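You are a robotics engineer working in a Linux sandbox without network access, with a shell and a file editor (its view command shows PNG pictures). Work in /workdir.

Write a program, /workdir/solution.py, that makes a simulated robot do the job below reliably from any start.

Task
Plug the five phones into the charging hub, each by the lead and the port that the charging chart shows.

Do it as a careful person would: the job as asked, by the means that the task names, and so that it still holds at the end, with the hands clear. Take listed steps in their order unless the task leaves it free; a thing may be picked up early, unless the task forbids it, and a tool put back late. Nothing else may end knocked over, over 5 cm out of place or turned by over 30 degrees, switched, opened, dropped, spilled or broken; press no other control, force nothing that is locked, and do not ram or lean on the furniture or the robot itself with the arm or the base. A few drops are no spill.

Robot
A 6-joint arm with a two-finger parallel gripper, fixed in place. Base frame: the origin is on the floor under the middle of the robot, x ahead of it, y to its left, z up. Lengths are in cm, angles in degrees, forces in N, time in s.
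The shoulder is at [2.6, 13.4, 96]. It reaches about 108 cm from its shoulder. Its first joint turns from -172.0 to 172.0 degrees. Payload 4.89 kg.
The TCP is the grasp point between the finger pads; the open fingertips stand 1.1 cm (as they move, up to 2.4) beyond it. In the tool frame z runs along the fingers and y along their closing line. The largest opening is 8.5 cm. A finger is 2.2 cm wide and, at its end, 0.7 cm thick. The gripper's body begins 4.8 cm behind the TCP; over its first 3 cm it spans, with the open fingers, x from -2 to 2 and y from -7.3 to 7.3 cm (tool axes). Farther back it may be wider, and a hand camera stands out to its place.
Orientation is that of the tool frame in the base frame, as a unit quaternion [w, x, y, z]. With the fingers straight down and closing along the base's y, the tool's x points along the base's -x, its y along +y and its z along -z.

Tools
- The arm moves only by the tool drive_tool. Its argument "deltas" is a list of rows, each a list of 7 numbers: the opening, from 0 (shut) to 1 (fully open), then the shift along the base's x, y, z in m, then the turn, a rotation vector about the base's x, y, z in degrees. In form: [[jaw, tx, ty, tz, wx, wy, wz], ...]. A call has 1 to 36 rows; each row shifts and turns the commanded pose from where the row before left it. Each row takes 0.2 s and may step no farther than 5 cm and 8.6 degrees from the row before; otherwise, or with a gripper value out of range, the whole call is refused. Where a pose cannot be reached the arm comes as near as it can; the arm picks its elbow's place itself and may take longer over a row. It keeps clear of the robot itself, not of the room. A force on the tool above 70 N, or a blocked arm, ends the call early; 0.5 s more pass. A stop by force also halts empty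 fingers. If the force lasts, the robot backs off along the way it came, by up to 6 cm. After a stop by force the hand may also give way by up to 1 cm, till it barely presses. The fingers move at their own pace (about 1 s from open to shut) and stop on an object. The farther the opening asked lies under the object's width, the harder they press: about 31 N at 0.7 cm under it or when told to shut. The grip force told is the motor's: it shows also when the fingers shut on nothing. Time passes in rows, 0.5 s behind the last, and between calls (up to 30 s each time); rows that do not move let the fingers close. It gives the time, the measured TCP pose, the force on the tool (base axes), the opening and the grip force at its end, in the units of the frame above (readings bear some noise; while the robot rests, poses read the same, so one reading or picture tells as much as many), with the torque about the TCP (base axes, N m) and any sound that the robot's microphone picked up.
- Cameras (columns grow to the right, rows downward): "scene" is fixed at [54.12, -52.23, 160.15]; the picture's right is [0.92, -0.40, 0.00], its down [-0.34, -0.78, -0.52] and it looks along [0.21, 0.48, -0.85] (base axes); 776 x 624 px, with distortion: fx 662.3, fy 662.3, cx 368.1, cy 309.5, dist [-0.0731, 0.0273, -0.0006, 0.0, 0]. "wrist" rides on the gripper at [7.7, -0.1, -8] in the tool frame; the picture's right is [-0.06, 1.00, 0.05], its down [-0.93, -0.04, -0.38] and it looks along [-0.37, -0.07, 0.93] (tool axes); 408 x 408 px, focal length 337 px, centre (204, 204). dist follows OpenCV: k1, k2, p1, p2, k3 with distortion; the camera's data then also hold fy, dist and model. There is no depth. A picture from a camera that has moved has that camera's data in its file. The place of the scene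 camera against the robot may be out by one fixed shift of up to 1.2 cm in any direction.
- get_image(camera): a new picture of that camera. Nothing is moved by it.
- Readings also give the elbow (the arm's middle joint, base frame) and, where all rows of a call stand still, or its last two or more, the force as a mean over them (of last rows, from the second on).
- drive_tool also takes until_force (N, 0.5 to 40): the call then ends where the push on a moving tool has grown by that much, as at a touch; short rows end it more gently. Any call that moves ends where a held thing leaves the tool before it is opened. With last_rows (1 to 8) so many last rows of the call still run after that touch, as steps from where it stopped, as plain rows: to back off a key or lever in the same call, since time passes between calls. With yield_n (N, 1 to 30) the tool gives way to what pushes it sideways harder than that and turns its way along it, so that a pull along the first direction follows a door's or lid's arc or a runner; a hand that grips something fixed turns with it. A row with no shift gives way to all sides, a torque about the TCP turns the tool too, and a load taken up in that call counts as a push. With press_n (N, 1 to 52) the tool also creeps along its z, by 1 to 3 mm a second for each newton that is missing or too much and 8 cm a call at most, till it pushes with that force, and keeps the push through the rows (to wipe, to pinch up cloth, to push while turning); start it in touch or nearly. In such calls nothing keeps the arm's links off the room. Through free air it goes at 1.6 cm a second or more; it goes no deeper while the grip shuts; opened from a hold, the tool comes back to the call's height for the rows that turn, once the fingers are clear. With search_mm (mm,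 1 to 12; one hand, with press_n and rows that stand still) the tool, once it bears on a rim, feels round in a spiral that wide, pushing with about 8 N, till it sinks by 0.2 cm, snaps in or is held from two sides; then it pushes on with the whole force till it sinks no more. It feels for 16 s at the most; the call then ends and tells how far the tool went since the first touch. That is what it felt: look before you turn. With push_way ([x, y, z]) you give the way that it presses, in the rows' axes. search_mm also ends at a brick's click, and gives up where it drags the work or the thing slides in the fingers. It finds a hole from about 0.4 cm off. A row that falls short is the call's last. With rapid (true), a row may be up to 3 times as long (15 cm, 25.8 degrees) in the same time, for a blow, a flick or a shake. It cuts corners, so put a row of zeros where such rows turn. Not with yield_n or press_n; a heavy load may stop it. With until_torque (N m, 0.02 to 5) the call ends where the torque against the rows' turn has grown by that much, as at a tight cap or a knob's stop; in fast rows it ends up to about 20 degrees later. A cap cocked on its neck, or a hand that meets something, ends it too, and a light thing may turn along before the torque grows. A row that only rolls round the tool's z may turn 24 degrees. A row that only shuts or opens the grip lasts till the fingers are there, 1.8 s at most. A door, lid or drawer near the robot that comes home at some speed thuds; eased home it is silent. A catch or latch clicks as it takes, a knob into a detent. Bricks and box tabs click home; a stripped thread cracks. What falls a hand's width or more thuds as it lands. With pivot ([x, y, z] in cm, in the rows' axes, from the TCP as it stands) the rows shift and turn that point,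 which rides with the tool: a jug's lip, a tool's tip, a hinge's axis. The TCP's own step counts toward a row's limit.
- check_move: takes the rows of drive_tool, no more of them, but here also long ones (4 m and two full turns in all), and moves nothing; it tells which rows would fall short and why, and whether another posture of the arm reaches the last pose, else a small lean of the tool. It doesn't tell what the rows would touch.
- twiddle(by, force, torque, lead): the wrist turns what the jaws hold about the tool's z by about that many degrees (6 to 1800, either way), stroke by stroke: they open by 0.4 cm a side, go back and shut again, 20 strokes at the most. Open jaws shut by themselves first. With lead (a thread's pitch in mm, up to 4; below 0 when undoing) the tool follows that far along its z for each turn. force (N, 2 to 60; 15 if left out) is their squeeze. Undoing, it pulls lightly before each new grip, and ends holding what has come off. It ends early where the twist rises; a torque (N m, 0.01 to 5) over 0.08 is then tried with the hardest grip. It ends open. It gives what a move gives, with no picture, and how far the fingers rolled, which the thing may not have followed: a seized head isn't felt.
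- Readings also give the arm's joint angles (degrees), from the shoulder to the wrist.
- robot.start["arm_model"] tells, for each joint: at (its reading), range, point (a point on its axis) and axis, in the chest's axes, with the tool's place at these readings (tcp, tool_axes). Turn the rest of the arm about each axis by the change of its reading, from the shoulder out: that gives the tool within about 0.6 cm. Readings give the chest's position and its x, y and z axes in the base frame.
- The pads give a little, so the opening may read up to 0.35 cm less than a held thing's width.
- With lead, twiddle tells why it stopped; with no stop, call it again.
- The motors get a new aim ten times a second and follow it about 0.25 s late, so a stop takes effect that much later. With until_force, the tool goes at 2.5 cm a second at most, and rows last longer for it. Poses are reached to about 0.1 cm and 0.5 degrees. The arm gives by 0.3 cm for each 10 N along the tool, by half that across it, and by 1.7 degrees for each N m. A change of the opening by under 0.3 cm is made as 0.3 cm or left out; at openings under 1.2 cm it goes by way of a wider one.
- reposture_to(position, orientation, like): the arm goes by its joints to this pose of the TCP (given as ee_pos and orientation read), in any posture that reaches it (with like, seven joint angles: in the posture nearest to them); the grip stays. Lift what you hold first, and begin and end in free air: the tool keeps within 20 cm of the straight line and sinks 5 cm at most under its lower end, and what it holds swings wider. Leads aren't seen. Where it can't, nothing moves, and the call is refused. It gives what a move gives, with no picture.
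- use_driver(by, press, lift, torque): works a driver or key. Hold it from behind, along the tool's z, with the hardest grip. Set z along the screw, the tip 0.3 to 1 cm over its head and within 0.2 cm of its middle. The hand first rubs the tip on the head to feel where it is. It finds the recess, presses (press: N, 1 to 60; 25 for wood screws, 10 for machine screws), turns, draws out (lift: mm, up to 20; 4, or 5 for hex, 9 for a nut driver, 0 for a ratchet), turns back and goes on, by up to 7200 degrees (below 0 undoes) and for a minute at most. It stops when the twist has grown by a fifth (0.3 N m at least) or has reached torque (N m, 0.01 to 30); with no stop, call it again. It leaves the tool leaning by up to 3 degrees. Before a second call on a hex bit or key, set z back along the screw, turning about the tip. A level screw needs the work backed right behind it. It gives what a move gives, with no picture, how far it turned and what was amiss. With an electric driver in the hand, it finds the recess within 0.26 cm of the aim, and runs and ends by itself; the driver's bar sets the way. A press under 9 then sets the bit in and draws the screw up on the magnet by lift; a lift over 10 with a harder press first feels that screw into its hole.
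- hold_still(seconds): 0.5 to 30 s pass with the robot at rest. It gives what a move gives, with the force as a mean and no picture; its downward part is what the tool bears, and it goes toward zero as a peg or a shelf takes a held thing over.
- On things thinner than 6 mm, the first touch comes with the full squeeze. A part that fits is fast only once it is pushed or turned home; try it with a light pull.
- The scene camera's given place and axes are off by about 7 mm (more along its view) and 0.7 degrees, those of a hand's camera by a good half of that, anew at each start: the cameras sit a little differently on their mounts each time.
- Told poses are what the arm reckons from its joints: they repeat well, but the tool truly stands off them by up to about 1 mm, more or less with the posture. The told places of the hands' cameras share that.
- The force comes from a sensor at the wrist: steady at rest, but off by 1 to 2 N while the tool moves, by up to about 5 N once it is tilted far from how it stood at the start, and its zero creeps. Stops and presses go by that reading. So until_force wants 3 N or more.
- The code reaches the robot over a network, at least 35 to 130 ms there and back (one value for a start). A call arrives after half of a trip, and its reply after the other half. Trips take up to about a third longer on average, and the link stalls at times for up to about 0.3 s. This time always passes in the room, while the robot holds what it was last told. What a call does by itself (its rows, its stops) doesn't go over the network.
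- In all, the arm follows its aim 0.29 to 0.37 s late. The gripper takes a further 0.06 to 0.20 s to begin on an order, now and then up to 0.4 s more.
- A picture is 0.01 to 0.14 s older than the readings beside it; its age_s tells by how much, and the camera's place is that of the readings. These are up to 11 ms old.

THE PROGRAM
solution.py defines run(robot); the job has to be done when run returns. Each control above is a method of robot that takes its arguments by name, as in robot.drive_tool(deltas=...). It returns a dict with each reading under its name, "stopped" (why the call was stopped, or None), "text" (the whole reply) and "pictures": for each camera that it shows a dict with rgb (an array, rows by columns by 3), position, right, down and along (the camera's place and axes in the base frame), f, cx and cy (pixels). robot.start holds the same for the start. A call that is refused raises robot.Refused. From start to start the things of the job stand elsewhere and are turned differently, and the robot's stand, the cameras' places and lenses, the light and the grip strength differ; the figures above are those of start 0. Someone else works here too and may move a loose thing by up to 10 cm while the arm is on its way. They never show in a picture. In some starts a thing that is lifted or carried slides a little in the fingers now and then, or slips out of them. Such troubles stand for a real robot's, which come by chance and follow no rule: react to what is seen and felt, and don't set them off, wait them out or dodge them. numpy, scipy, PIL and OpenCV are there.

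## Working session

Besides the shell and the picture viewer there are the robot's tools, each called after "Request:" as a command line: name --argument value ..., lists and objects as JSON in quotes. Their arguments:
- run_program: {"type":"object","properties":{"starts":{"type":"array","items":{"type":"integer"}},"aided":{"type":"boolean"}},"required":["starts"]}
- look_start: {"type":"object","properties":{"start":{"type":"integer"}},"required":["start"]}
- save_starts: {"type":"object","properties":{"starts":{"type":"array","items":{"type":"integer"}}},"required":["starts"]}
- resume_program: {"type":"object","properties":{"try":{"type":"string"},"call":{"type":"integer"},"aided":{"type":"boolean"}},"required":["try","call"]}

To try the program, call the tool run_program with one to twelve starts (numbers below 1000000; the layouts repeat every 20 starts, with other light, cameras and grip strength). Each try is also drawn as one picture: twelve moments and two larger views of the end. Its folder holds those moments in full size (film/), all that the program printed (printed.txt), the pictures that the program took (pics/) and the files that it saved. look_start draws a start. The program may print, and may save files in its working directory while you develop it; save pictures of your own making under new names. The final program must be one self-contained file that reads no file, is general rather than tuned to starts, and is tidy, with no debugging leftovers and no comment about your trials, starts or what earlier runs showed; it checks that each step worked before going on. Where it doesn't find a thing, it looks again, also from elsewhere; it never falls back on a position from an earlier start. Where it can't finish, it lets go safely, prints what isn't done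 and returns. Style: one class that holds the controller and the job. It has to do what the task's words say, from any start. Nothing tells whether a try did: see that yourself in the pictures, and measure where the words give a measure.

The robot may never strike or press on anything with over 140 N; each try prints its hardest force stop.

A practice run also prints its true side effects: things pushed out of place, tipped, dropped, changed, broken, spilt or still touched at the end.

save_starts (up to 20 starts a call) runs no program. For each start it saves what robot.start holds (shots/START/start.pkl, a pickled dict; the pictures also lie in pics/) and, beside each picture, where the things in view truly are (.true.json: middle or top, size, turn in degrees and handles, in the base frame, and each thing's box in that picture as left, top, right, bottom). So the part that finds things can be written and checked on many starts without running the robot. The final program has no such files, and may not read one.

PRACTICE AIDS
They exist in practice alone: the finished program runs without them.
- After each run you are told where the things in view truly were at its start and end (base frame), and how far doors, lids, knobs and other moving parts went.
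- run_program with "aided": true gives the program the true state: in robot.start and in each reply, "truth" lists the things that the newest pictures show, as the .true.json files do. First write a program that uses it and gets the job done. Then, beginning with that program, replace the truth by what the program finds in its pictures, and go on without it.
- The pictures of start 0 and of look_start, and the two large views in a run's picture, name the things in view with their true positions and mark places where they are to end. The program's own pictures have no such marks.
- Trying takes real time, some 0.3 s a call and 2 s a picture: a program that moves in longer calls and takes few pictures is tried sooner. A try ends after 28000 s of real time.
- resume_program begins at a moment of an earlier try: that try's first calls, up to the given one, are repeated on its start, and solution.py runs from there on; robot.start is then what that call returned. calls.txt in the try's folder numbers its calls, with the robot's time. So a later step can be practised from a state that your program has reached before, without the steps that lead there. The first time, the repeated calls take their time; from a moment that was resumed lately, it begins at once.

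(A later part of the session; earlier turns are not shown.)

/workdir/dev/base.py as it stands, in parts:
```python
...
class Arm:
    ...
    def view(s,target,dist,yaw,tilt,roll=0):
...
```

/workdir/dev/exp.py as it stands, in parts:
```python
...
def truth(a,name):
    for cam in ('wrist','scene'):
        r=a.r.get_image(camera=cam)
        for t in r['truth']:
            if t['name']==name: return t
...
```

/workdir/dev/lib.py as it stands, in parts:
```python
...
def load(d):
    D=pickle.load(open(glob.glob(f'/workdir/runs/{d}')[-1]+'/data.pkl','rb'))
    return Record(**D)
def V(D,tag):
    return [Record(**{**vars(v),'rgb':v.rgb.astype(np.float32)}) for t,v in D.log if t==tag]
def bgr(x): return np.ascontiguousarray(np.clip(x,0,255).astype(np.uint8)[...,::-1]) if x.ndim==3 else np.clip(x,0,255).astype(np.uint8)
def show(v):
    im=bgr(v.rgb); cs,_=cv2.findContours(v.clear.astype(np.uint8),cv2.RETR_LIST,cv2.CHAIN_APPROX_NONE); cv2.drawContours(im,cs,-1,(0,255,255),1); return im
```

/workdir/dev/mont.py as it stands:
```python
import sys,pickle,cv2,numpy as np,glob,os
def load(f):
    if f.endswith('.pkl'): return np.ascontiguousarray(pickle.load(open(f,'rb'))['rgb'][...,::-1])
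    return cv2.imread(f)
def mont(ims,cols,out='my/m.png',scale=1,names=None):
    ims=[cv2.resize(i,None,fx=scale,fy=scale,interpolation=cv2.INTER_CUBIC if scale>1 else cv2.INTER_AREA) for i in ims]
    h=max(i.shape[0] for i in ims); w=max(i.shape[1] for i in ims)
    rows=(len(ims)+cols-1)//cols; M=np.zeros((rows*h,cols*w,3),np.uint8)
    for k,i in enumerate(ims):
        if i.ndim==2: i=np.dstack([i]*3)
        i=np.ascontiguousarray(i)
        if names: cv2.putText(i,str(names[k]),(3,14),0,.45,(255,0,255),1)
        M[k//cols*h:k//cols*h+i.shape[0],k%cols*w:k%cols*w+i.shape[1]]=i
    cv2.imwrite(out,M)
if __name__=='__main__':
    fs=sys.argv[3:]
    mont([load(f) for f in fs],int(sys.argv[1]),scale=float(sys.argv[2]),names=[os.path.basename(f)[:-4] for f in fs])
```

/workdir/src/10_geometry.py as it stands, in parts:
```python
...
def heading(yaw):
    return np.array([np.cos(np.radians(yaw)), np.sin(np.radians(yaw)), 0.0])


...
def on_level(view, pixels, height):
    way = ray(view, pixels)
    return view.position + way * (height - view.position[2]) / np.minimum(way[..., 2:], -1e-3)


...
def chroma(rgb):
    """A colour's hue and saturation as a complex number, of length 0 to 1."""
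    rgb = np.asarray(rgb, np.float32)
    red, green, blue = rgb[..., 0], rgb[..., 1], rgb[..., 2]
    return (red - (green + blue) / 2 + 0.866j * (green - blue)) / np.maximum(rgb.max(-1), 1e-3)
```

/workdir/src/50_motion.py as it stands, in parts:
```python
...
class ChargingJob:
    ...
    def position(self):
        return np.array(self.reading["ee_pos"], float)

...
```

```bash
cd /workdir && cat src/20_station.py src/50_motion.py src/60_setup.py
```

```text
# ---------------------------------------------------------------- phones, ports and chart

def colour_patches(view):
    """Broad patches of one strong colour that lie wholly in the picture."""
    smooth = cv2.GaussianBlur(view.rgb, (0, 0), 1.0)
    tint = chroma(smooth / np.percentile(smooth[view.clear], 70, axis=0))
    strong = (np.abs(tint) > 0.17) & (smooth.max(-1) > 35)
    inner = cv2.erode(view.clear.astype(np.uint8), disc(1)) > 0
    patches = []
    for hue in np.exp(1j * np.radians(np.arange(0, 360, 10))):
        band = ndimage.binary_fill_holes(strong & (np.abs(np.angle(tint / hue, deg=True)) < 22))
        labels, _ = ndimage.label(cv2.morphologyEx(band.astype(np.uint8), cv2.MORPH_OPEN, disc(4)))
        for label in np.flatnonzero(np.bincount(labels.ravel())[1:] > 300) + 1:
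            inside = labels == label
            if inner[inside].all() and abs(np.angle(tint[inside].mean() / hue, deg=True)) < 7:
                outline = cv2.convexHull(np.argwhere(inside)[:, ::-1].astype(np.float32))[:, 0]
                moments = cv2.moments(outline)
                patches.append(Record(view=view, outline=outline, tint=tint[inside].mean(),
                                      middle=np.array([moments["m10"], moments["m01"]]) / moments["m00"]))
    return patches


def as_phone(patch, level):
    """The middle and length of a patch if it has a phone's size at that level, else None."""
    outline = on_level(patch.view, patch.outline, level)[:, :2].astype(np.float32)
    centre, sides, _ = cv2.minAreaRect(outline)
    if 5.5 < min(sides) < 9.5 and 13 < max(sides) < 19.5:
        return Record(middle=np.array([*centre, level]), length=max(sides) - 1.5)
    return None


def rough_phones(views):
    """The coloured phones, on the level at which views from two places agree on them."""
    patches, levels, phones = sum(map(colour_patches, views), []), [], []
    for one, other in itertools.combinations(patches, 2):
        if (np.linalg.norm(one.view.position - other.view.position) > 8
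                and abs(np.angle(one.tint / other.tint, deg=True)) < 15):
            middle, miss = triangulate([(one.view, one.middle), (other.view, other.middle)])
            if miss < 0.8 and as_phone(one, middle[2]) and as_phone(other, middle[2]):
                levels.append(middle[2])
    for patch in patches if levels else []:
        phone = as_phone(patch, np.median(levels))
        if phone and all(np.linalg.norm(phone.middle - known.middle) > 6 for known in phones):
            phones.append(phone)
    return phones


def port_scores(view, kind, middle, left, half_width, half_height, step):
    """How well a dark hole in a bright rim explains the picture at points of an upright plane."""
    width, height = HOLES[kind]
    us, vs = steps(width / 2 + 0.3, step), steps(height / 2 + 0.19, step)
    outside = np.maximum(np.abs(us)[None] - width / 2, np.abs(vs)[:, None] - height / 2)
    hole, whole = (1 - np.tanh(outside / 0.07)) / 2, (1 - np.tanh((outside - RIM) / 0.07)) / 2
    parts = np.stack([np.ones(hole.size), hole.ravel(), whole.ravel()], 1)
    patterns = np.vstack([np.linalg.qr(parts)[0].T[1:], np.linalg.pinv(parts)[1]])
    points = lattice(middle, left, steps(half_width + us[-1], step), UP, steps(half_height + vs[-1], step))
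    colours = cv2.GaussianBlur(sample(view, points), (0, 0), 0.035 / step).astype(float)
    first, second, darker = (cv2.filter2D(colours, -1, pattern.reshape(hole.shape)) for pattern in patterns)
    spread = cv2.blur(colours ** 2, hole.shape[::-1]) - cv2.blur(colours, hole.shape[::-1]) ** 2
    scores = (first ** 2 + second ** 2).sum(-1) / (hole.size * (spread.sum(-1) + 2))
    seen = cv2.erode(in_sight(view, points).astype(np.uint8), np.ones(hole.shape, np.uint8))
    inner = np.s_[len(vs) // 2:-(len(vs) // 2), len(us) // 2:-(len(us) // 2)]
    return (scores * seen * (darker.sum(-1) < 0))[inner], points[inner]


def sight_port(views, kind, guess, left, slack):
    """(view, pixel) pairs for the port near a guessed place, and how well they fit."""
    sightings, fits, step = [], [], 0.025
    for view in views:
        if not in_sight(view, guess):
            continue
        scores, points = port_scores(view, kind, guess, left, slack, slack, step)
        row, column = np.add(np.unravel_index(scores[1:-1, 1:-1].argmax(), scores[1:-1, 1:-1].shape), 1)
        if scores[row, column] > 0.55 and scores[row - 1:row + 2, column - 1:column + 2].min() > 0:
            shift = vertex(*scores[row, column - 1:column + 2]) * left + vertex(*scores[row - 1:row + 2, column]) * UP
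            sightings.append((view, project(view, points[row, column] + step * shift)))
            fits.append(scores[row, column])
    return sightings, sum(fits)


def find_ports(views, kind, middle, left, half_width, half_height):
    """Places near an upright plane at which several views agree on a port, best first."""
    ahead, spots, guesses, ports = np.cross(left, UP), [], [], []
    for view in views:
        scores, points = port_scores(view, kind, middle, left, half_width, half_height, 0.05)
        spots += [(view, project(view, points[row, column])) for row, column in peaks(scores, 0.35, 15)]
    for pair in itertools.combinations(spots, 2):
        point, miss = triangulate(pair)
        if (miss < 0.12 and abs((point - middle) @ ahead) < 3.5
                and all(np.linalg.norm(point - known) > 0.4 for known in guesses)):
            guesses.append(point)
    for guess in guesses:
        sightings, fit = sight_port(views, kind, guess, left, 0.3)
        if len(sightings) > 1:
            point, miss = triangulate(sightings)
            if miss < 0.12 and all(np.linalg.norm(point - known) > 0.5 for _, known in ports):
                ports.append((fit, point))
    return [point for _, point in sorted(ports, key=lambda port: -port[0])]


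def even_row(ports, left):
    """Five evenly spaced ports on one level, from left to right, or None."""
    for chosen in itertools.combinations(ports[:9], COUNT):
        row = np.array(sorted(chosen, key=lambda point: -point @ left))
        gaps = np.diff(row, axis=0)
        if np.abs(gaps - gaps.mean(0)).max() < 0.4 and abs(gaps[:, 2].mean()) < 0.2:
            return row
    return None


def fit_mount(sightings, ports):
    """The hand camera's mounting error and the ports' places that explain all sightings."""
    def misfit(values):
        places = values[6:].reshape(-1, 3)
        misses = [project(remounted(view, values[:6]), place) - pixel
                  for place, seen in zip(places, sightings) for view, pixel in seen]
        return np.concatenate(misses + [values[:3] * 0.7, values[3:6] * 30])
    fit = least_squares(misfit, np.concatenate([np.zeros(6), np.ravel(ports)]), loss="soft_l1", f_scale=0.5)
    return fit.x[:6], fit.x[6:].reshape(-1, 3), float(np.abs(fit.fun[:-6]).mean())


def chart_rows(view, middle, left):
    """(bar colour, phone colour) of the chart's rows from the top, against its paper; or None."""
    back = axes_of((bearing(left) - 90, 60, 0))[:, 0]
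    points = lattice(middle, -left, steps(24, 0.1), -back, steps(18, 0.1))
    picture, seen = sample(view, points), in_sight(view, points)
    paper = cv2.morphologyEx(cv2.GaussianBlur(picture, (0, 0), 1.2), cv2.MORPH_CLOSE, np.ones((21, 1), np.uint8))
    inked = (((picture + 1) / (paper + 1)).min(-1) < 0.84) & seen
    long = np.zeros(inked.shape, np.uint8)
    for rise in range(-5, 6):
        stroke = cv2.line(np.zeros((11, 51), np.uint8), (0, 5 - rise), (50, 5 + rise), 1)
        long |= cv2.morphologyEx(cv2.erode(inked.astype(np.uint8), disc(1)), cv2.MORPH_OPEN, stroke | stroke[::-1, ::-1])
    labels, _ = ndimage.label(long)
    bars = []
    for label, (rows, columns) in enumerate(ndimage.find_objects(labels), 1):
        where = np.argwhere(labels == label)
        length = columns.stop - columns.start
        if 90 < length < 260 and len(where) / length < 12:
            bars.append(Record(line=np.polyfit(where[:, 1], where[:, 0], 1), first=columns.start,
                               last=columns.stop, row=(rows.start + rows.stop) / 2))
    for chosen in itertools.combinations(sorted(bars, key=lambda bar: bar.row), COUNT):
        gaps = np.diff([bar.row for bar in chosen])
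        if gaps.min() > 20 and np.ptp(gaps) < 0.3 * gaps.mean() and np.ptp([bar.last for bar in chosen]) < 60:
            rows = [chart_row(picture, seen, bar, gaps.mean()) for bar in chosen]
            if all(rows):
                return rows
    return None


def chart_row(picture, seen, bar, pitch):
    """The colours of one bar of the chart and of the phone drawn at its right end."""
    columns = np.arange((bar.first + bar.last) // 2, bar.last + int(pitch), dtype=np.float32)
    offsets = np.arange(-int(0.3 * pitch), int(0.3 * pitch) + 1)
    rows = (np.polyval(bar.line, columns)[None] + offsets[:, None]).astype(np.float32)
    strip = cv2.remap(picture, np.tile(columns, (len(offsets), 1)), rows, cv2.INTER_LINEAR)
    level = len(offsets) // 2
    paper = np.percentile(strip[:level // 2].reshape(-1, 3), 75, axis=0)
    strip = strip / paper
    colour = np.median(strip[level - 1:level + 2, :20].reshape(-1, 3), axis=0)
    line = strip[level - 1:level + 2].mean(0)
    changed = np.flatnonzero(np.linalg.norm(line[4:] - line[:-4], axis=1) > 0.2)
    if not len(changed):
        return None
    first, last = changed[0] + 4 + int(0.14 * pitch), changed[0] + 4 + int(0.42 * pitch)
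    if last >= len(columns) or columns[last] >= seen.shape[1] or not seen[int(rows[level, last]), int(columns[last])]:
        return None
    return colour, np.median(strip[level // 3:level + 1, first:last].reshape(-1, 3), axis=0)


def pair_colours(wanted, present):
    """For each wanted colour the index of its match, and the worst difference in tint."""
    def tint(colours):
        values = chroma(np.array(colours))
        return values / np.maximum(np.abs(values), 0.35)
    difference = np.abs(tint(wanted)[:, None] - tint(present)[None])
    rows, columns = linear_sum_assignment(difference)
    return columns, difference[rows, columns].max()


# ---------------------------------------------------------------- the controller and the job

class ChargingJob:
    def __init__(self, robot):
        self.robot = robot
        self.reading = robot.start
        self.aim, self.turn = self.position, turn_of(self.hand)
        self.opening = FULL_OPENING
        self.snapped = False
        self.mount_error = np.zeros(6)
        self.eye = self.as_seen_from_hand(self.make_view(robot.start["pictures"]["wrist"]))
        self.origin = self.ahead = self.left = self.yaw = self.table = None
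        self.leads, self.ends = [], []

    # ------------------------------------------------------------ moving

    @property
    def position(self):
        return np.array(self.reading["ee_pos"], float)

    @property
    def hand(self):
        """The measured axes of the hand: ahead, left and up."""
        w, x, y, z = self.reading["orientation"]
        return Rotation.from_quat([x, y, z, w]).as_matrix() @ FINGERS_DOWN

    @property
    def force(self):
        return np.array(self.reading.get("mean force", self.reading["ft_force"]), float)

    def rows_to(self, place, turn, stride, swing=8.0):
        """Rows from the commanded pose to another, with turns that never wrap round."""
        count = int(np.ceil(max(1, np.linalg.norm(place - self.aim) / stride,
                                np.abs(turn - self.turn).sum() / swing)))
        axes = [axes_of(between) for between in np.linspace(self.turn, turn, count + 1)]
        return [[self.opening / FULL_OPENING, *((place - self.aim) / count / 100).tolist(),
                 *Rotation.from_matrix(after @ before.T).as_rotvec(degrees=True).tolist()]
                for before, after in zip(axes, axes[1:])]

    def move(self, place=None, turn=None, opening=None, stride=4.5, rest=0, **limits):
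        """Drives straight to a pose; tells whether nothing stopped or hindered the arm."""
        place = self.aim if place is None else np.array(place, float)
        turn = self.turn if turn is None else np.array(turn, float)
        if opening is not None:
            self.opening = float(np.clip(opening, 0, FULL_OPENING))
        rows = self.rows_to(place, turn, stride) + [[self.opening / FULL_OPENING] + [0.0] * 6] * rest
        for first in range(0, len(rows), 36):
            self.reading = self.robot.drive_tool(deltas=rows[first:first + 36], **limits)
            self.snapped |= any(word in str(self.reading.get("heard")) for word in ("snap", "click"))
            if self.reading["stopped"]:
                break
        give = 0.04 * np.linalg.norm(self.force)
        twist = wrap(turn_of(self.hand) - turn)
        arrived = (not self.reading["stopped"] and np.linalg.norm(self.position - place) < 0.4 + give
                   and np.abs(twist).max() < 1.5 + 2 * give)
        self.aim, self.turn = (place, turn) if arrived else (self.position, self.measured_turn())
        return arrived

    def measured_turn(self):
        turn = turn_of(self.hand)
        turn[0] = self.unwound(turn[0], self.position)
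        return turn

    @staticmethod
    def unwound(yaw, place):
        """The same yaw, counted from the middle of the last joint's range at that place."""
        middle = bearing(place) - 10
        return middle + wrap(yaw - middle)

    def move_exactly(self, place, turn=None, stride=2.0):
        """Moves through free air and takes out what the arm misses its aim by."""
        if not self.move(place, turn, stride=stride, rest=1):
            return False
        place, turn = self.aim, self.turn
        for _ in range(3):
            miss, twist = place - self.position, wrap(turn - turn_of(self.hand))
            if np.abs(miss).max() < 0.035 and np.abs(twist).max() < 0.5:
                break
            if not self.move(place + 0.8 * miss, turn + 0.8 * twist, rest=1):
                return False
            self.aim, self.turn = place, turn
        return True

    def reaches(self, place, turn):
        """Whether the arm gets to a pose with a little to spare."""
        farther = place + 1.5 * heading(bearing(place))
        rows = self.rows_to(farther, np.array(turn, float), 100.0, 45.0)
        try:
            return "would fall short" not in self.robot.check_move(deltas=rows)
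        except self.robot.Refused:
            return False

    def travel(self, place, turn, opening=None):
        """Goes to a pose by way of a height that clears the hub and the leads."""
        safe = self.table + FINGER_REACH + 9
        if self.aim[2] < safe - 0.5:
            self.move([*self.aim[:2], safe])
        if place[2] < safe - 0.5:
            self.move([*place[:2], safe], turn, opening)
        return self.move(place, turn, opening, rest=2)

    # ------------------------------------------------------------ looking

    def make_view(self, picture):
        rgb = np.asarray(picture["rgb"], np.float32)
        focal = np.array([picture["f"], picture.get("fy", picture["f"])], float)
        centre = np.array([picture["cx"], picture["cy"]], float)
        if picture.get("dist") is not None:
            lens = np.array([[focal[0], 0, centre[0]], [0, focal[1], centre[1]], [0, 0, 1]])
            rgb = cv2.undistort(rgb, lens, np.array(picture["dist"], float))
        axes = np.array([picture["right"], picture["down"], picture["along"]], float)
        return remounted(Record(rgb=rgb, focal=focal, centre=centre, axes=axes, clear=None,
                                position=np.array(picture["position"], float)), self.mount_error)

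    def as_seen_from_hand(self, view):
        """The view with its camera's place and axes told in the hand's frame."""
        return Record(**{**vars(view), "position": (view.position - self.position) @ self.hand,
                         "axes": view.axes @ self.hand})

    def look(self):
        """A picture from the hand camera, with a mask of where the fingers leave it clear."""
        view = self.make_view(self.robot.get_image(camera="wrist")["pictures"]["wrist"])
        clear = np.zeros(view.rgb.shape[:2], np.uint8)
        clear[2:-2, 2:-2] = 1
        half = self.reading["grip_width"] / 2
        tip = FINGER_REACH - 1.25 * (2 * half / FULL_OPENING) ** 3
        for side in (-1, 1):
            for box in ([(-1.2, 1.2), (half - 0.1, half + 0.9), (-tip - 0.1, 3)],
                        [(-1.2, 1.2), (half, half + 1.7), (0.7 - tip, 3)],
                        [(-2, 2), (half, 7.5), (3.2 - tip, 5)]):
                corners = project(self.eye, np.array(list(itertools.product(*box))) * [1, side, 1])
                cv2.fillConvexPoly(clear, cv2.convexHull(corners.astype(np.int32)), 0)
        view.clear = clear > 0
        return view

    def look_at(self, target, distance, tilt, yaw=0.0, roll=0.0, lean=None):
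        """Looks at a point along a line `tilt` from the vertical, or flatter if out of reach.

        The point shows `lean` from the fingers' direction, by default in the picture's middle.
        """
        if lean is None:
            lean = np.degrees(np.arctan2(self.eye.axes[2, 0], -self.eye.axes[2, 2]))
        sight = np.array([np.sin(np.radians(lean)), self.eye.axes[2, 1], -np.cos(np.radians(lean))])
        for flatter in range(0, 42, 6):
            turn = (self.yaw + yaw, tilt + flatter - lean, roll)
            place = target - axes_of(turn) @ (self.eye.position + distance * sight)
            if self.reaches(place, turn):
                break
        self.travel(place, turn, FULL_OPENING)
        return self.look()

    # ------------------------------------------------------------ learning the station

    def set_front(self, origin, along):
        """Fixes the line of the ports' faces by a point on it and its direction."""
        self.yaw = wrap(2 * bearing(along) - 180) / 2
        self.origin, self.ahead, self.left = origin, heading(self.yaw), heading(self.yaw + 90)
        self.table = origin[2] - PORT_HEIGHT

    def find_row(self):
        """Finds the row of phones from above; gives the middles of those that stand out."""
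        height, views = max(self.aim[2], 105.0), []
        for pitch, yaw in ((25, 0), (20, -20), (20, 20), (5, 0)):
            for side, pan in ((-15, -25), (-15, 5), (0, -15), (12, -15), (12, 10)):
                self.move((52, side, height), (yaw + pan, pitch, 0), FULL_OPENING, rest=2)
                views.append(self.look())
            phones = rough_phones(views)
            while len(phones) >= 3:
                middles = np.array([phone.middle for phone in phones])
                offsets = middles - middles.mean(0)
                self.set_front(middles.mean(0), np.linalg.svd(offsets[:, :2])[2][0])
                if np.abs(offsets @ self.ahead).max() < 2.5:
                    self.origin = self.origin - self.ahead * np.median([phone.length for phone in phones]) / 2
                    return middles
                phones.pop(np.abs(offsets @ self.ahead).argmax())
        raise RuntimeError("the phones were not found")

    def scan_row(self, right, left, distance, tilt):
        """Overlapping pictures of the row's front."""
        sides = np.linspace(right, left, int((left - right) / 6.5) + 2)
        if (self.aim - self.origin) @ self.left > sides.mean():
            sides = sides[::-1]
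        return [self.look_at(self.origin + side * self.left, distance, tilt, lean=20) for side in sides]

    def calibrate(self, hub):
        """Looks at the hub's ports from many sides to learn how the hand camera really sits."""
        views, eyes = [], []
        for distance, tilt, yaw, roll in ((24, 55, 0, 0), (19, 65, 0, 0), (20, 55, 30, 0), (20, 42, 20, -20),
                                          (20, 55, 0, -25), (20, 38, 0, 0), (20, 55, 0, 25), (20, 42, -20, 20),
                                          (20, 55, -30, 0), (17, 50, 0, 0)):
            views.append(self.look_at(hub.mean(0), distance, tilt, yaw, roll, lean=22))
            eyes.append(self.as_seen_from_hand(views[-1]))
        error, hub, misfit = fit_mount([sight_port(views, "hub", port, self.left, 1.0)[0] for port in hub], hub)
        if misfit > 0.6 or np.linalg.norm(error[:3]) > 2:
            return None
        self.mount_error = self.mount_error + error
        self.eye.position = np.mean([eye.position for eye in eyes], axis=0)
        self.eye.axes = np.mean([eye.axes for eye in eyes], axis=0)
        self.eye = remounted(self.eye, error)
        self.set_front(hub.mean(0), hub[0] - hub[-1])
        return hub, error

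    def find_station(self):
        """The hub's ports from 1 to 5, the phones' ports, and the phones' colours."""
        known = self.find_row()
        for distance, tilt, beyond in ((21, 55, 3), (19, 64, 8), (23, 48, 8)):
            sides = (known - self.origin) @ self.left
            views = self.scan_row(sides.min() - beyond, sides.max() + beyond, distance, tilt)
            hub = even_row(find_ports(views, "hub", self.origin, self.left, 50, 3.5), self.left)
            result = None if hub is None else self.calibrate(hub)
            if result is None:
                continue
            hub, error = result
            views = [remounted(view, error) for view in views]
            ports = [port for port in find_ports(views, "phone", self.origin, self.left, 55, 1.2)
                     if np.linalg.norm(hub - port, axis=1).min() > 4.5 and abs(port[2] - self.origin[2]) < 0.8
                     and abs((port - self.origin) @ self.ahead) < 2.2]
            if len(ports) >= COUNT:
                return hub, ports[:COUNT], [self.phone_colour(views, port) for port in ports[:COUNT]]
            known = np.vstack([known, *ports])
        raise RuntimeError("the ports of the hub and the phones were not all found")

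    def phone_colour(self, views, port):
        """The colour of the phone round a port, against that of the table before it."""
        view = min(views, key=lambda v: abs((v.position - port) @ self.left))
        face = lattice(port, self.left, np.r_[-2.5:-0.9:0.2, 1.0:2.6:0.2], UP, steps(0.2, 0.1))
        table = lattice(port - PORT_HEIGHT * UP - 5 * self.ahead, self.left, steps(6, 0.5), self.ahead, steps(2, 0.5))
        return np.median(sample(view, face), axis=(0, 1)) / np.median(sample(view, table), axis=(0, 1))

    def read_chart(self, phone_colours):
        """For each port of the hub, the colour of its lead and the index of its phone."""
        for side, distance, tilt in ((0, 44, 62), (0, 52, 70), (8, 46, 55), (-8, 46, 55), (16, 52, 62), (-16, 52, 62)):
            middle = self.origin + 25 * self.ahead + side * self.left + 7 * UP
            rows = chart_rows(self.look_at(middle, distance, tilt, lean=20), middle, self.left)
            if rows:
                phones, difference = pair_colours([phone for _, phone in rows], phone_colours)
                if difference < 0.7:
                    return [lead for lead, _ in rows], phones
        raise RuntimeError("the charging chart could not be read")
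```

```bash
cd /workdir && cat dev/lib.py dev/ed.py dev/collect.py; ls dev; nproc; free -g
```

```text
import sys,glob,pickle,time
sys.path.insert(0,'/workdir/dev')
from mont import mont
exec(compile(''.join(open(f).read() for f in sorted(glob.glob('/workdir/src/*.py'))),'/workdir/solution.py','exec'))
np.set_printoptions(precision=2,suppress=True,linewidth=200)
def load(d):
    D=pickle.load(open(glob.glob(f'/workdir/runs/{d}')[-1]+'/data.pkl','rb'))
    return Record(**D)
def V(D,tag):
    return [Record(**{**vars(v),'rgb':v.rgb.astype(np.float32)}) for t,v in D.log if t==tag]
def bgr(x): return np.ascontiguousarray(np.clip(x,0,255).astype(np.uint8)[...,::-1]) if x.ndim==3 else np.clip(x,0,255).astype(np.uint8)
def show(v):
    im=bgr(v.rgb); cs,_=cv2.findContours(v.clear.astype(np.uint8),cv2.RETR_LIST,cv2.CHAIN_APPROX_NONE); cv2.drawContours(im,cs,-1,(0,255,255),1); return im
import re,glob
def put(code):
    """replace the def with the same name (same indentation) in src/"""
    code=code.strip('\n')+'\n'
    ind,name=re.match(r'(?: *@\w+\n)?( *)def (\w+)',code).groups()
    for f in sorted(glob.glob('/workdir/src/*.py')):
        s=open(f).read()
        m=re.search(rf'^(?:{ind}@\w+\n)?{ind}def {name}\(.*?\n(?=\n*(?:^ {{0,{len(ind)}}}\S|\Z))',s,re.S|re.M)
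        if m: open(f,'w').write(s[:m.start()]+code+s[m.end():]); return
    raise SystemExit('not found '+name)
def drop(name,ind=''):
    for f in sorted(glob.glob('/workdir/src/*.py')):
        s=open(f).read()
        m=re.search(rf'\n+^(?:{ind}@\w+\n)?{ind}def {name}\(.*?\n(?=\n*(?:^ {{0,{len(ind)}}}\S|\Z))',s,re.S|re.M)
        if m: open(f,'w').write(s[:m.start()]+'\n'+s[m.end():]); return
    raise SystemExit('not found '+name)
def sub(a,b):
    hits=[f for f in glob.glob('/workdir/src/*.py') for _ in range(open(f).read().count(a))]
    if len(hits)!=1: raise SystemExit(f'{len(hits)} hits for {a!r}')
    s=open(hits[0]).read(); open(hits[0],'w').write(s.replace(a,b))


import pickle, time, traceback
np.set_printoptions(precision=2, suppress=True, linewidth=200)
def pack(v): return Record(**{**{k:x for k,x in vars(v).items() if k in ('rgb','focal','centre','axes','clear','position')}, 'rgb': v.rgb.astype(np.uint8)})
class Dev(ChargingJob):
    log=[]; tag=''
    def look(self):
        v=super().look(); self.log.append((self.tag,pack(v))); return v
def run(robot):
    j=Dev(robot); j.log=[]; out={}
    try:
        j.tag='station'; hub,ports,cols=j.find_station(); out.update(hub=hub,ports=ports,cols=cols)
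        print('t',j.reading['time'],'origin',j.origin,'yaw %.2f'%j.yaw,'mount',j.mount_error, 'n',len(j.log))
        print((np.array(sorted(ports,key=lambda p:p[1]))-j.origin)@axes_of((j.yaw,0,0)))
        j.tag='chart'
        try:
            leads,phones=j.read_chart(cols); out.update(leads=leads,phones=phones)
            print(np.array(leads).ravel(),[round((ports[k]-j.origin)@j.left) for k in phones])
        except RuntimeError as e: print(e)
        j.tag='survey'; truth={}
        for side in (30,14,-2,-18,-34):
            j.look_at(j.origin-PORT_HEIGHT*UP-15*j.ahead+side*j.left,38,0,lean=17)
            for t in robot.get_image(camera='wrist')['truth']: truth[t['name']]=t
        out['truth']=truth
        for t in sorted([t for t in truth.values() if 'plug' in t['name']],key=lambda t:t['centre'][1]):
            j.tag=t['name']
            for tilt,roll in ((8,-24),(0,0),(8,24),(32,0)): j.look_at(np.array(t['centre']),23,tilt,0,roll,lean=19)
    except Exception: traceback.print_exc()
    out.update(log=j.log,origin=j.origin,yaw=j.yaw,eye=pack(j.eye),mount=j.mount_error)
    pickle.dump(out,open('data.pkl','wb'))
ba0.py
ba1.py
base.py
cal0.pkl
collect.py
ed.py
exp.py
lib.py
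mont.py
t1.py
2
               total        used        free      shared  buff/cache   available
Mem:               3           0           3           0           0           3
Swap:              0           0           0
```

```bash
cd /workdir && cat > dev/t2.py <<'EOF'
from lib import *
D=load('008_start5')
print(D.truth.keys())
for k,t in D.truth.items():
    if 'plug' in k: print(k,t)
ims=[show(v) for v in V(D,'survey')]
for name in ['wide grey plug']:
    ims+=[show(v) for v in V(D,name)]
mont(ims,3,scale=1.2)
EOF
python3 dev/t2.py
```

```text
dict_keys(['red lead', 'wide red plug', 'small red plug', 'green lead', 'wide green plug', 'small green plug', 'grey lead', 'wide grey plug', 'small grey plug', 'black lead', 'wide black plug', 'small black plug', 'orange lead', 'wide orange plug', 'small orange plug', 'pink phone', 'yellow phone', 'purple phone', 'white phone', 'blue phone'])
wide red plug {'name': 'wide red plug', 'centre': [81.0, -0.6, 73.8], 'size': [1.7, 0.9, 4.4], 'yaw': -114.0, 'tilt': 90, 'foot_top_z': [73.3, 74.2]}
small red plug {'name': 'small red plug', 'centre': [78.6, -6.1, 73.7], 'size': [1.2, 0.7, 3.9], 'yaw': -98.0, 'tilt': 90, 'foot_top_z': [73.3, 74.1]}
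wide green plug {'name': 'wide green plug', 'centre': [79.4, 10.2, 73.8], 'size': [1.7, 0.9, 4.4], 'yaw': -100.0, 'tilt': 89, 'foot_top_z': [73.3, 74.3]}
small green plug {'name': 'small green plug', 'centre': [85.1, 11.1, 73.7], 'size': [1.2, 0.7, 3.9], 'yaw': -67.0, 'tilt': 90, 'foot_top_z': [73.3, 74.1]}
wide grey plug {'name': 'wide grey plug', 'centre': [69.8, -21.8, 73.8], 'size': [1.7, 0.9, 4.4], 'yaw': -125.0, 'tilt': 90, 'foot_top_z': [73.3, 74.2]}
small grey plug {'name': 'small grey plug', 'centre': [62.9, -30.5, 73.7], 'size': [1.2, 0.7, 3.9], 'yaw': -94.0, 'tilt': 90, 'foot_top_z': [73.3, 74.1]}
wide black plug {'name': 'wide black plug', 'centre': [77.4, -15.8, 73.8], 'size': [1.7, 0.9, 4.4], 'yaw': -103.0, 'tilt': 90, 'foot_top_z': [73.3, 74.2]}
small black plug {'name': 'small black plug', 'centre': [78.1, -17.9, 73.7], 'size': [1.2, 0.7, 3.9], 'yaw': -103.0, 'tilt': 90, 'foot_top_z': [73.3, 74.1]}
wide orange plug {'name': 'wide orange plug', 'centre': [80.4, 25.6, 73.8], 'size': [1.7, 0.9, 4.4], 'yaw': -41.0, 'tilt': 90, 'foot_top_z': [73.3, 74.2]}
small orange plug {'name': 'small orange plug', 'centre': [87.3, 18.0, 73.7], 'size': [1.2, 0.7, 3.9], 'yaw': -66.0, 'tilt': 90, 'foot_top_z': [73.3, 74.1]}
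```

View /workdir/my/m.png

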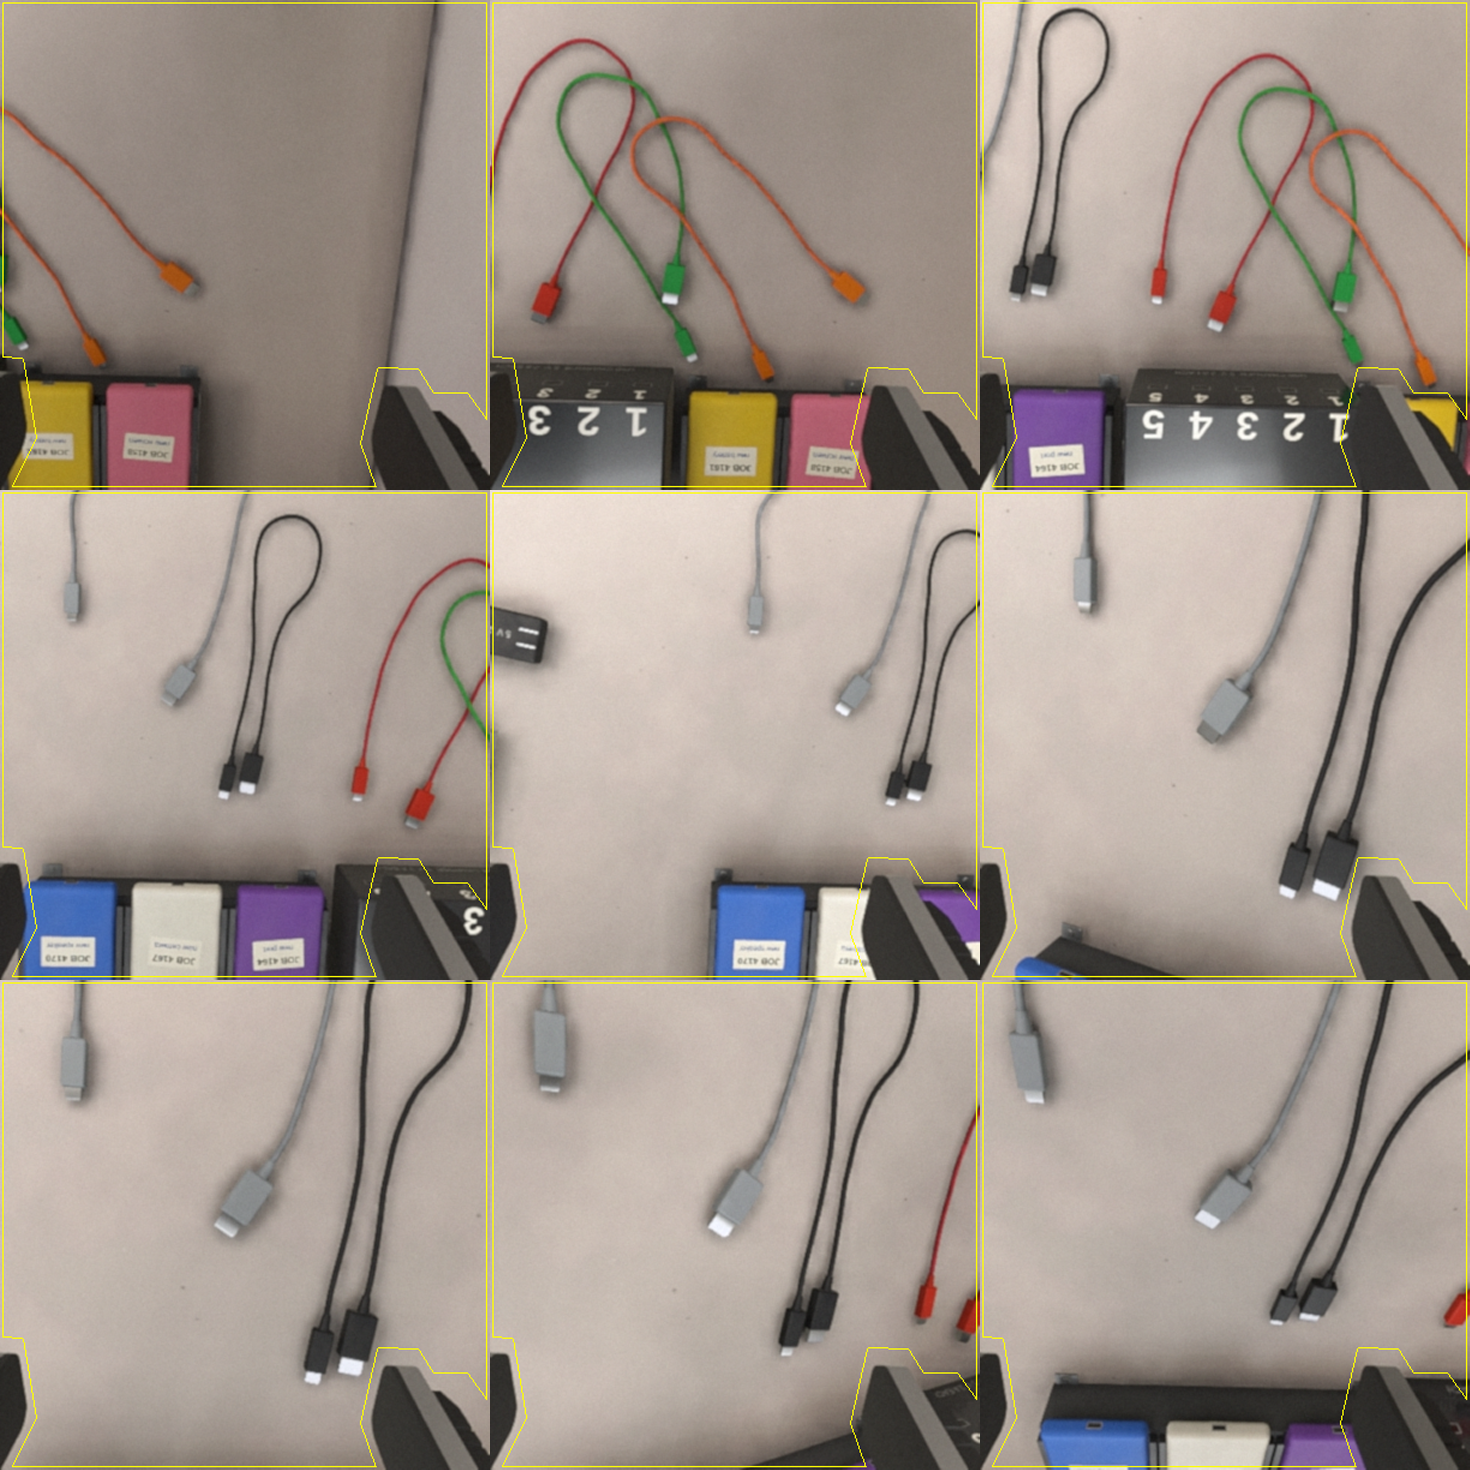

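```bash
cd /workdir && cat > src/30_plugs.py <<'EOF'


# ---------------------------------------------------------------- leads and plugs

def ramp(values, zero, one):
    return np.clip((values - zero) / (one - zero), 0, 1)


def table_colours(view, bare, window):
    """The picture as it would be with nothing on the table, from the pixels marked as bare."""
    rows, columns = np.indices(bare.shape)
    neutral = ((rows + columns) % 2 * 255)[..., None]
    median = cv2.medianBlur(np.where(bare[..., None], view.rgb, neutral).astype(np.uint8), 2 * int(window / 2) + 1)
    return cv2.blur(median.astype(np.float32), (7, 7)) + 1


def lead_shares(view, leads, origin, ahead):
    """For each lead how much of each pixel it covers, and where the table lies behind."""
    rows, columns = np.indices(view.clear.shape)
    ground = on_level(view, np.dstack([columns, rows]), origin[2])
    depth = (origin - ground) @ ahead
    open_table = view.clear & (depth > 0.6) & (depth < 45)
    scale = view.focal[0] / (view.position[2] - origin[2])
    smooth = cv2.GaussianBlur(view.rgb, (0, 0), 0.7) + 1
    ratio = smooth / table_colours(view, open_table, min(8 * scale, 200))
    plain = open_table & (np.abs(chroma(ratio)) < 0.05) & (ratio.max(-1) > 0.7)
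    ratio = smooth / table_colours(view, plain, min(5 * scale, 200))
    tint, light = chroma(ratio), ratio.mean(-1)
    wanted = chroma(np.array(leads))
    off = np.abs(np.angle(tint[..., None] * wanted.conj(), deg=True)) + 360 * (np.abs(wanted) < 0.3)
    vivid = ramp(np.abs(tint), 0.12, 0.42) * (off.min(-1) < 40)
    dark = ramp(light, 0.8, 0.5) * (1 - ramp(vivid, 0.1, 0.5))
    shares = []
    for index, colour in enumerate(leads):
        if abs(wanted[index]) >= 0.3:
            shares.append(vivid * (off.argmin(-1) == index))
        elif max(colour) < 0.42:
            shares.append(dark)
        else:
            cool = (tint * wanted[index].conj()).real / abs(wanted[index])
            shares.append(ramp(cool, 0.02, 0.08) * (1 - vivid) * ramp(light, 0.62, 0.8))
    return np.array(shares, np.float32) * open_table, open_table
EOF
cat > dev/t2.py <<'EOF'
from lib import *
PAL=np.array([[0,0,255],[0,200,0],[255,200,100],[255,0,255],[0,160,255]],float)
def paint(s,ok): return np.clip(np.tensordot(s,PAL,(0,0))+(~ok)[...,None]*60,0,255).astype(np.uint8)
if __name__=='__main__':
  ims=[]
  for st in (1,4,5,7,9,14,15,16):
    D=load(f'008_start{st}')
    if not hasattr(D,'leads'): print(st,'no leads'); continue
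    c=chroma(np.array(D.leads)); print(st,np.abs(c),np.angle(c,deg=True),np.max(D.leads,1))
    v=V(D,'survey')[3]
    t=time.time(); s,ok=lead_shares(v,D.leads,D.origin-PORT_HEIGHT*UP,heading(D.yaw)); print(time.time()-t)
    ims+=[bgr(v.rgb),paint(s,ok)]
  mont(ims,4,scale=1.0)
EOF
python3 dev/t2.py
```

```text
1 [0.73 0.66 0.12 0.1  0.72] [  -5.11  126.67 -146.75 -141.79   18.5 ] [0.84 0.66 0.66 0.2  0.94]
0.09151792526245117
4 [0.73 0.6  0.12 0.09 0.71] [   3.37  137.11 -145.71 -144.32   25.49] [0.78 0.65 0.67 0.21 0.91]
0.07837772369384766
5 [0.67 0.57 0.1  0.03 0.66] [  -0.98  128.65 -148.57 -123.02   21.67] [0.79 0.68 0.69 0.23 0.93]
0.07816672325134277
7 [0.71 0.59 0.12 0.06 0.71] [   4.27  136.76 -144.88 -154.26   26.23] [0.75 0.64 0.66 0.21 0.91]
0.07495331764221191
9 [0.73 0.62 0.12 0.03 0.72] [   0.89  132.14 -142.67 -132.45   24.63] [0.79 0.64 0.67 0.19 0.95]
0.08910512924194336
14 [0.74 0.65 0.11 0.04 0.72] [  -2.64  129.31 -146.14 -109.2    20.59] [0.84 0.66 0.68 0.21 1.  ]
0.07650065422058105
15 [0.7  0.58 0.11 0.06 0.69] [   2.77  133.09 -142.79 -150.88   24.61] [0.78 0.65 0.67 0.22 0.89]
0.07812070846557617
16 [0.76 0.61 0.09 0.05 0.74] [   4.09  134.   -137.67  -46.28   25.3 ] [0.79 0.66 0.67 0.2  0.93]
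0.07615351676940918
```

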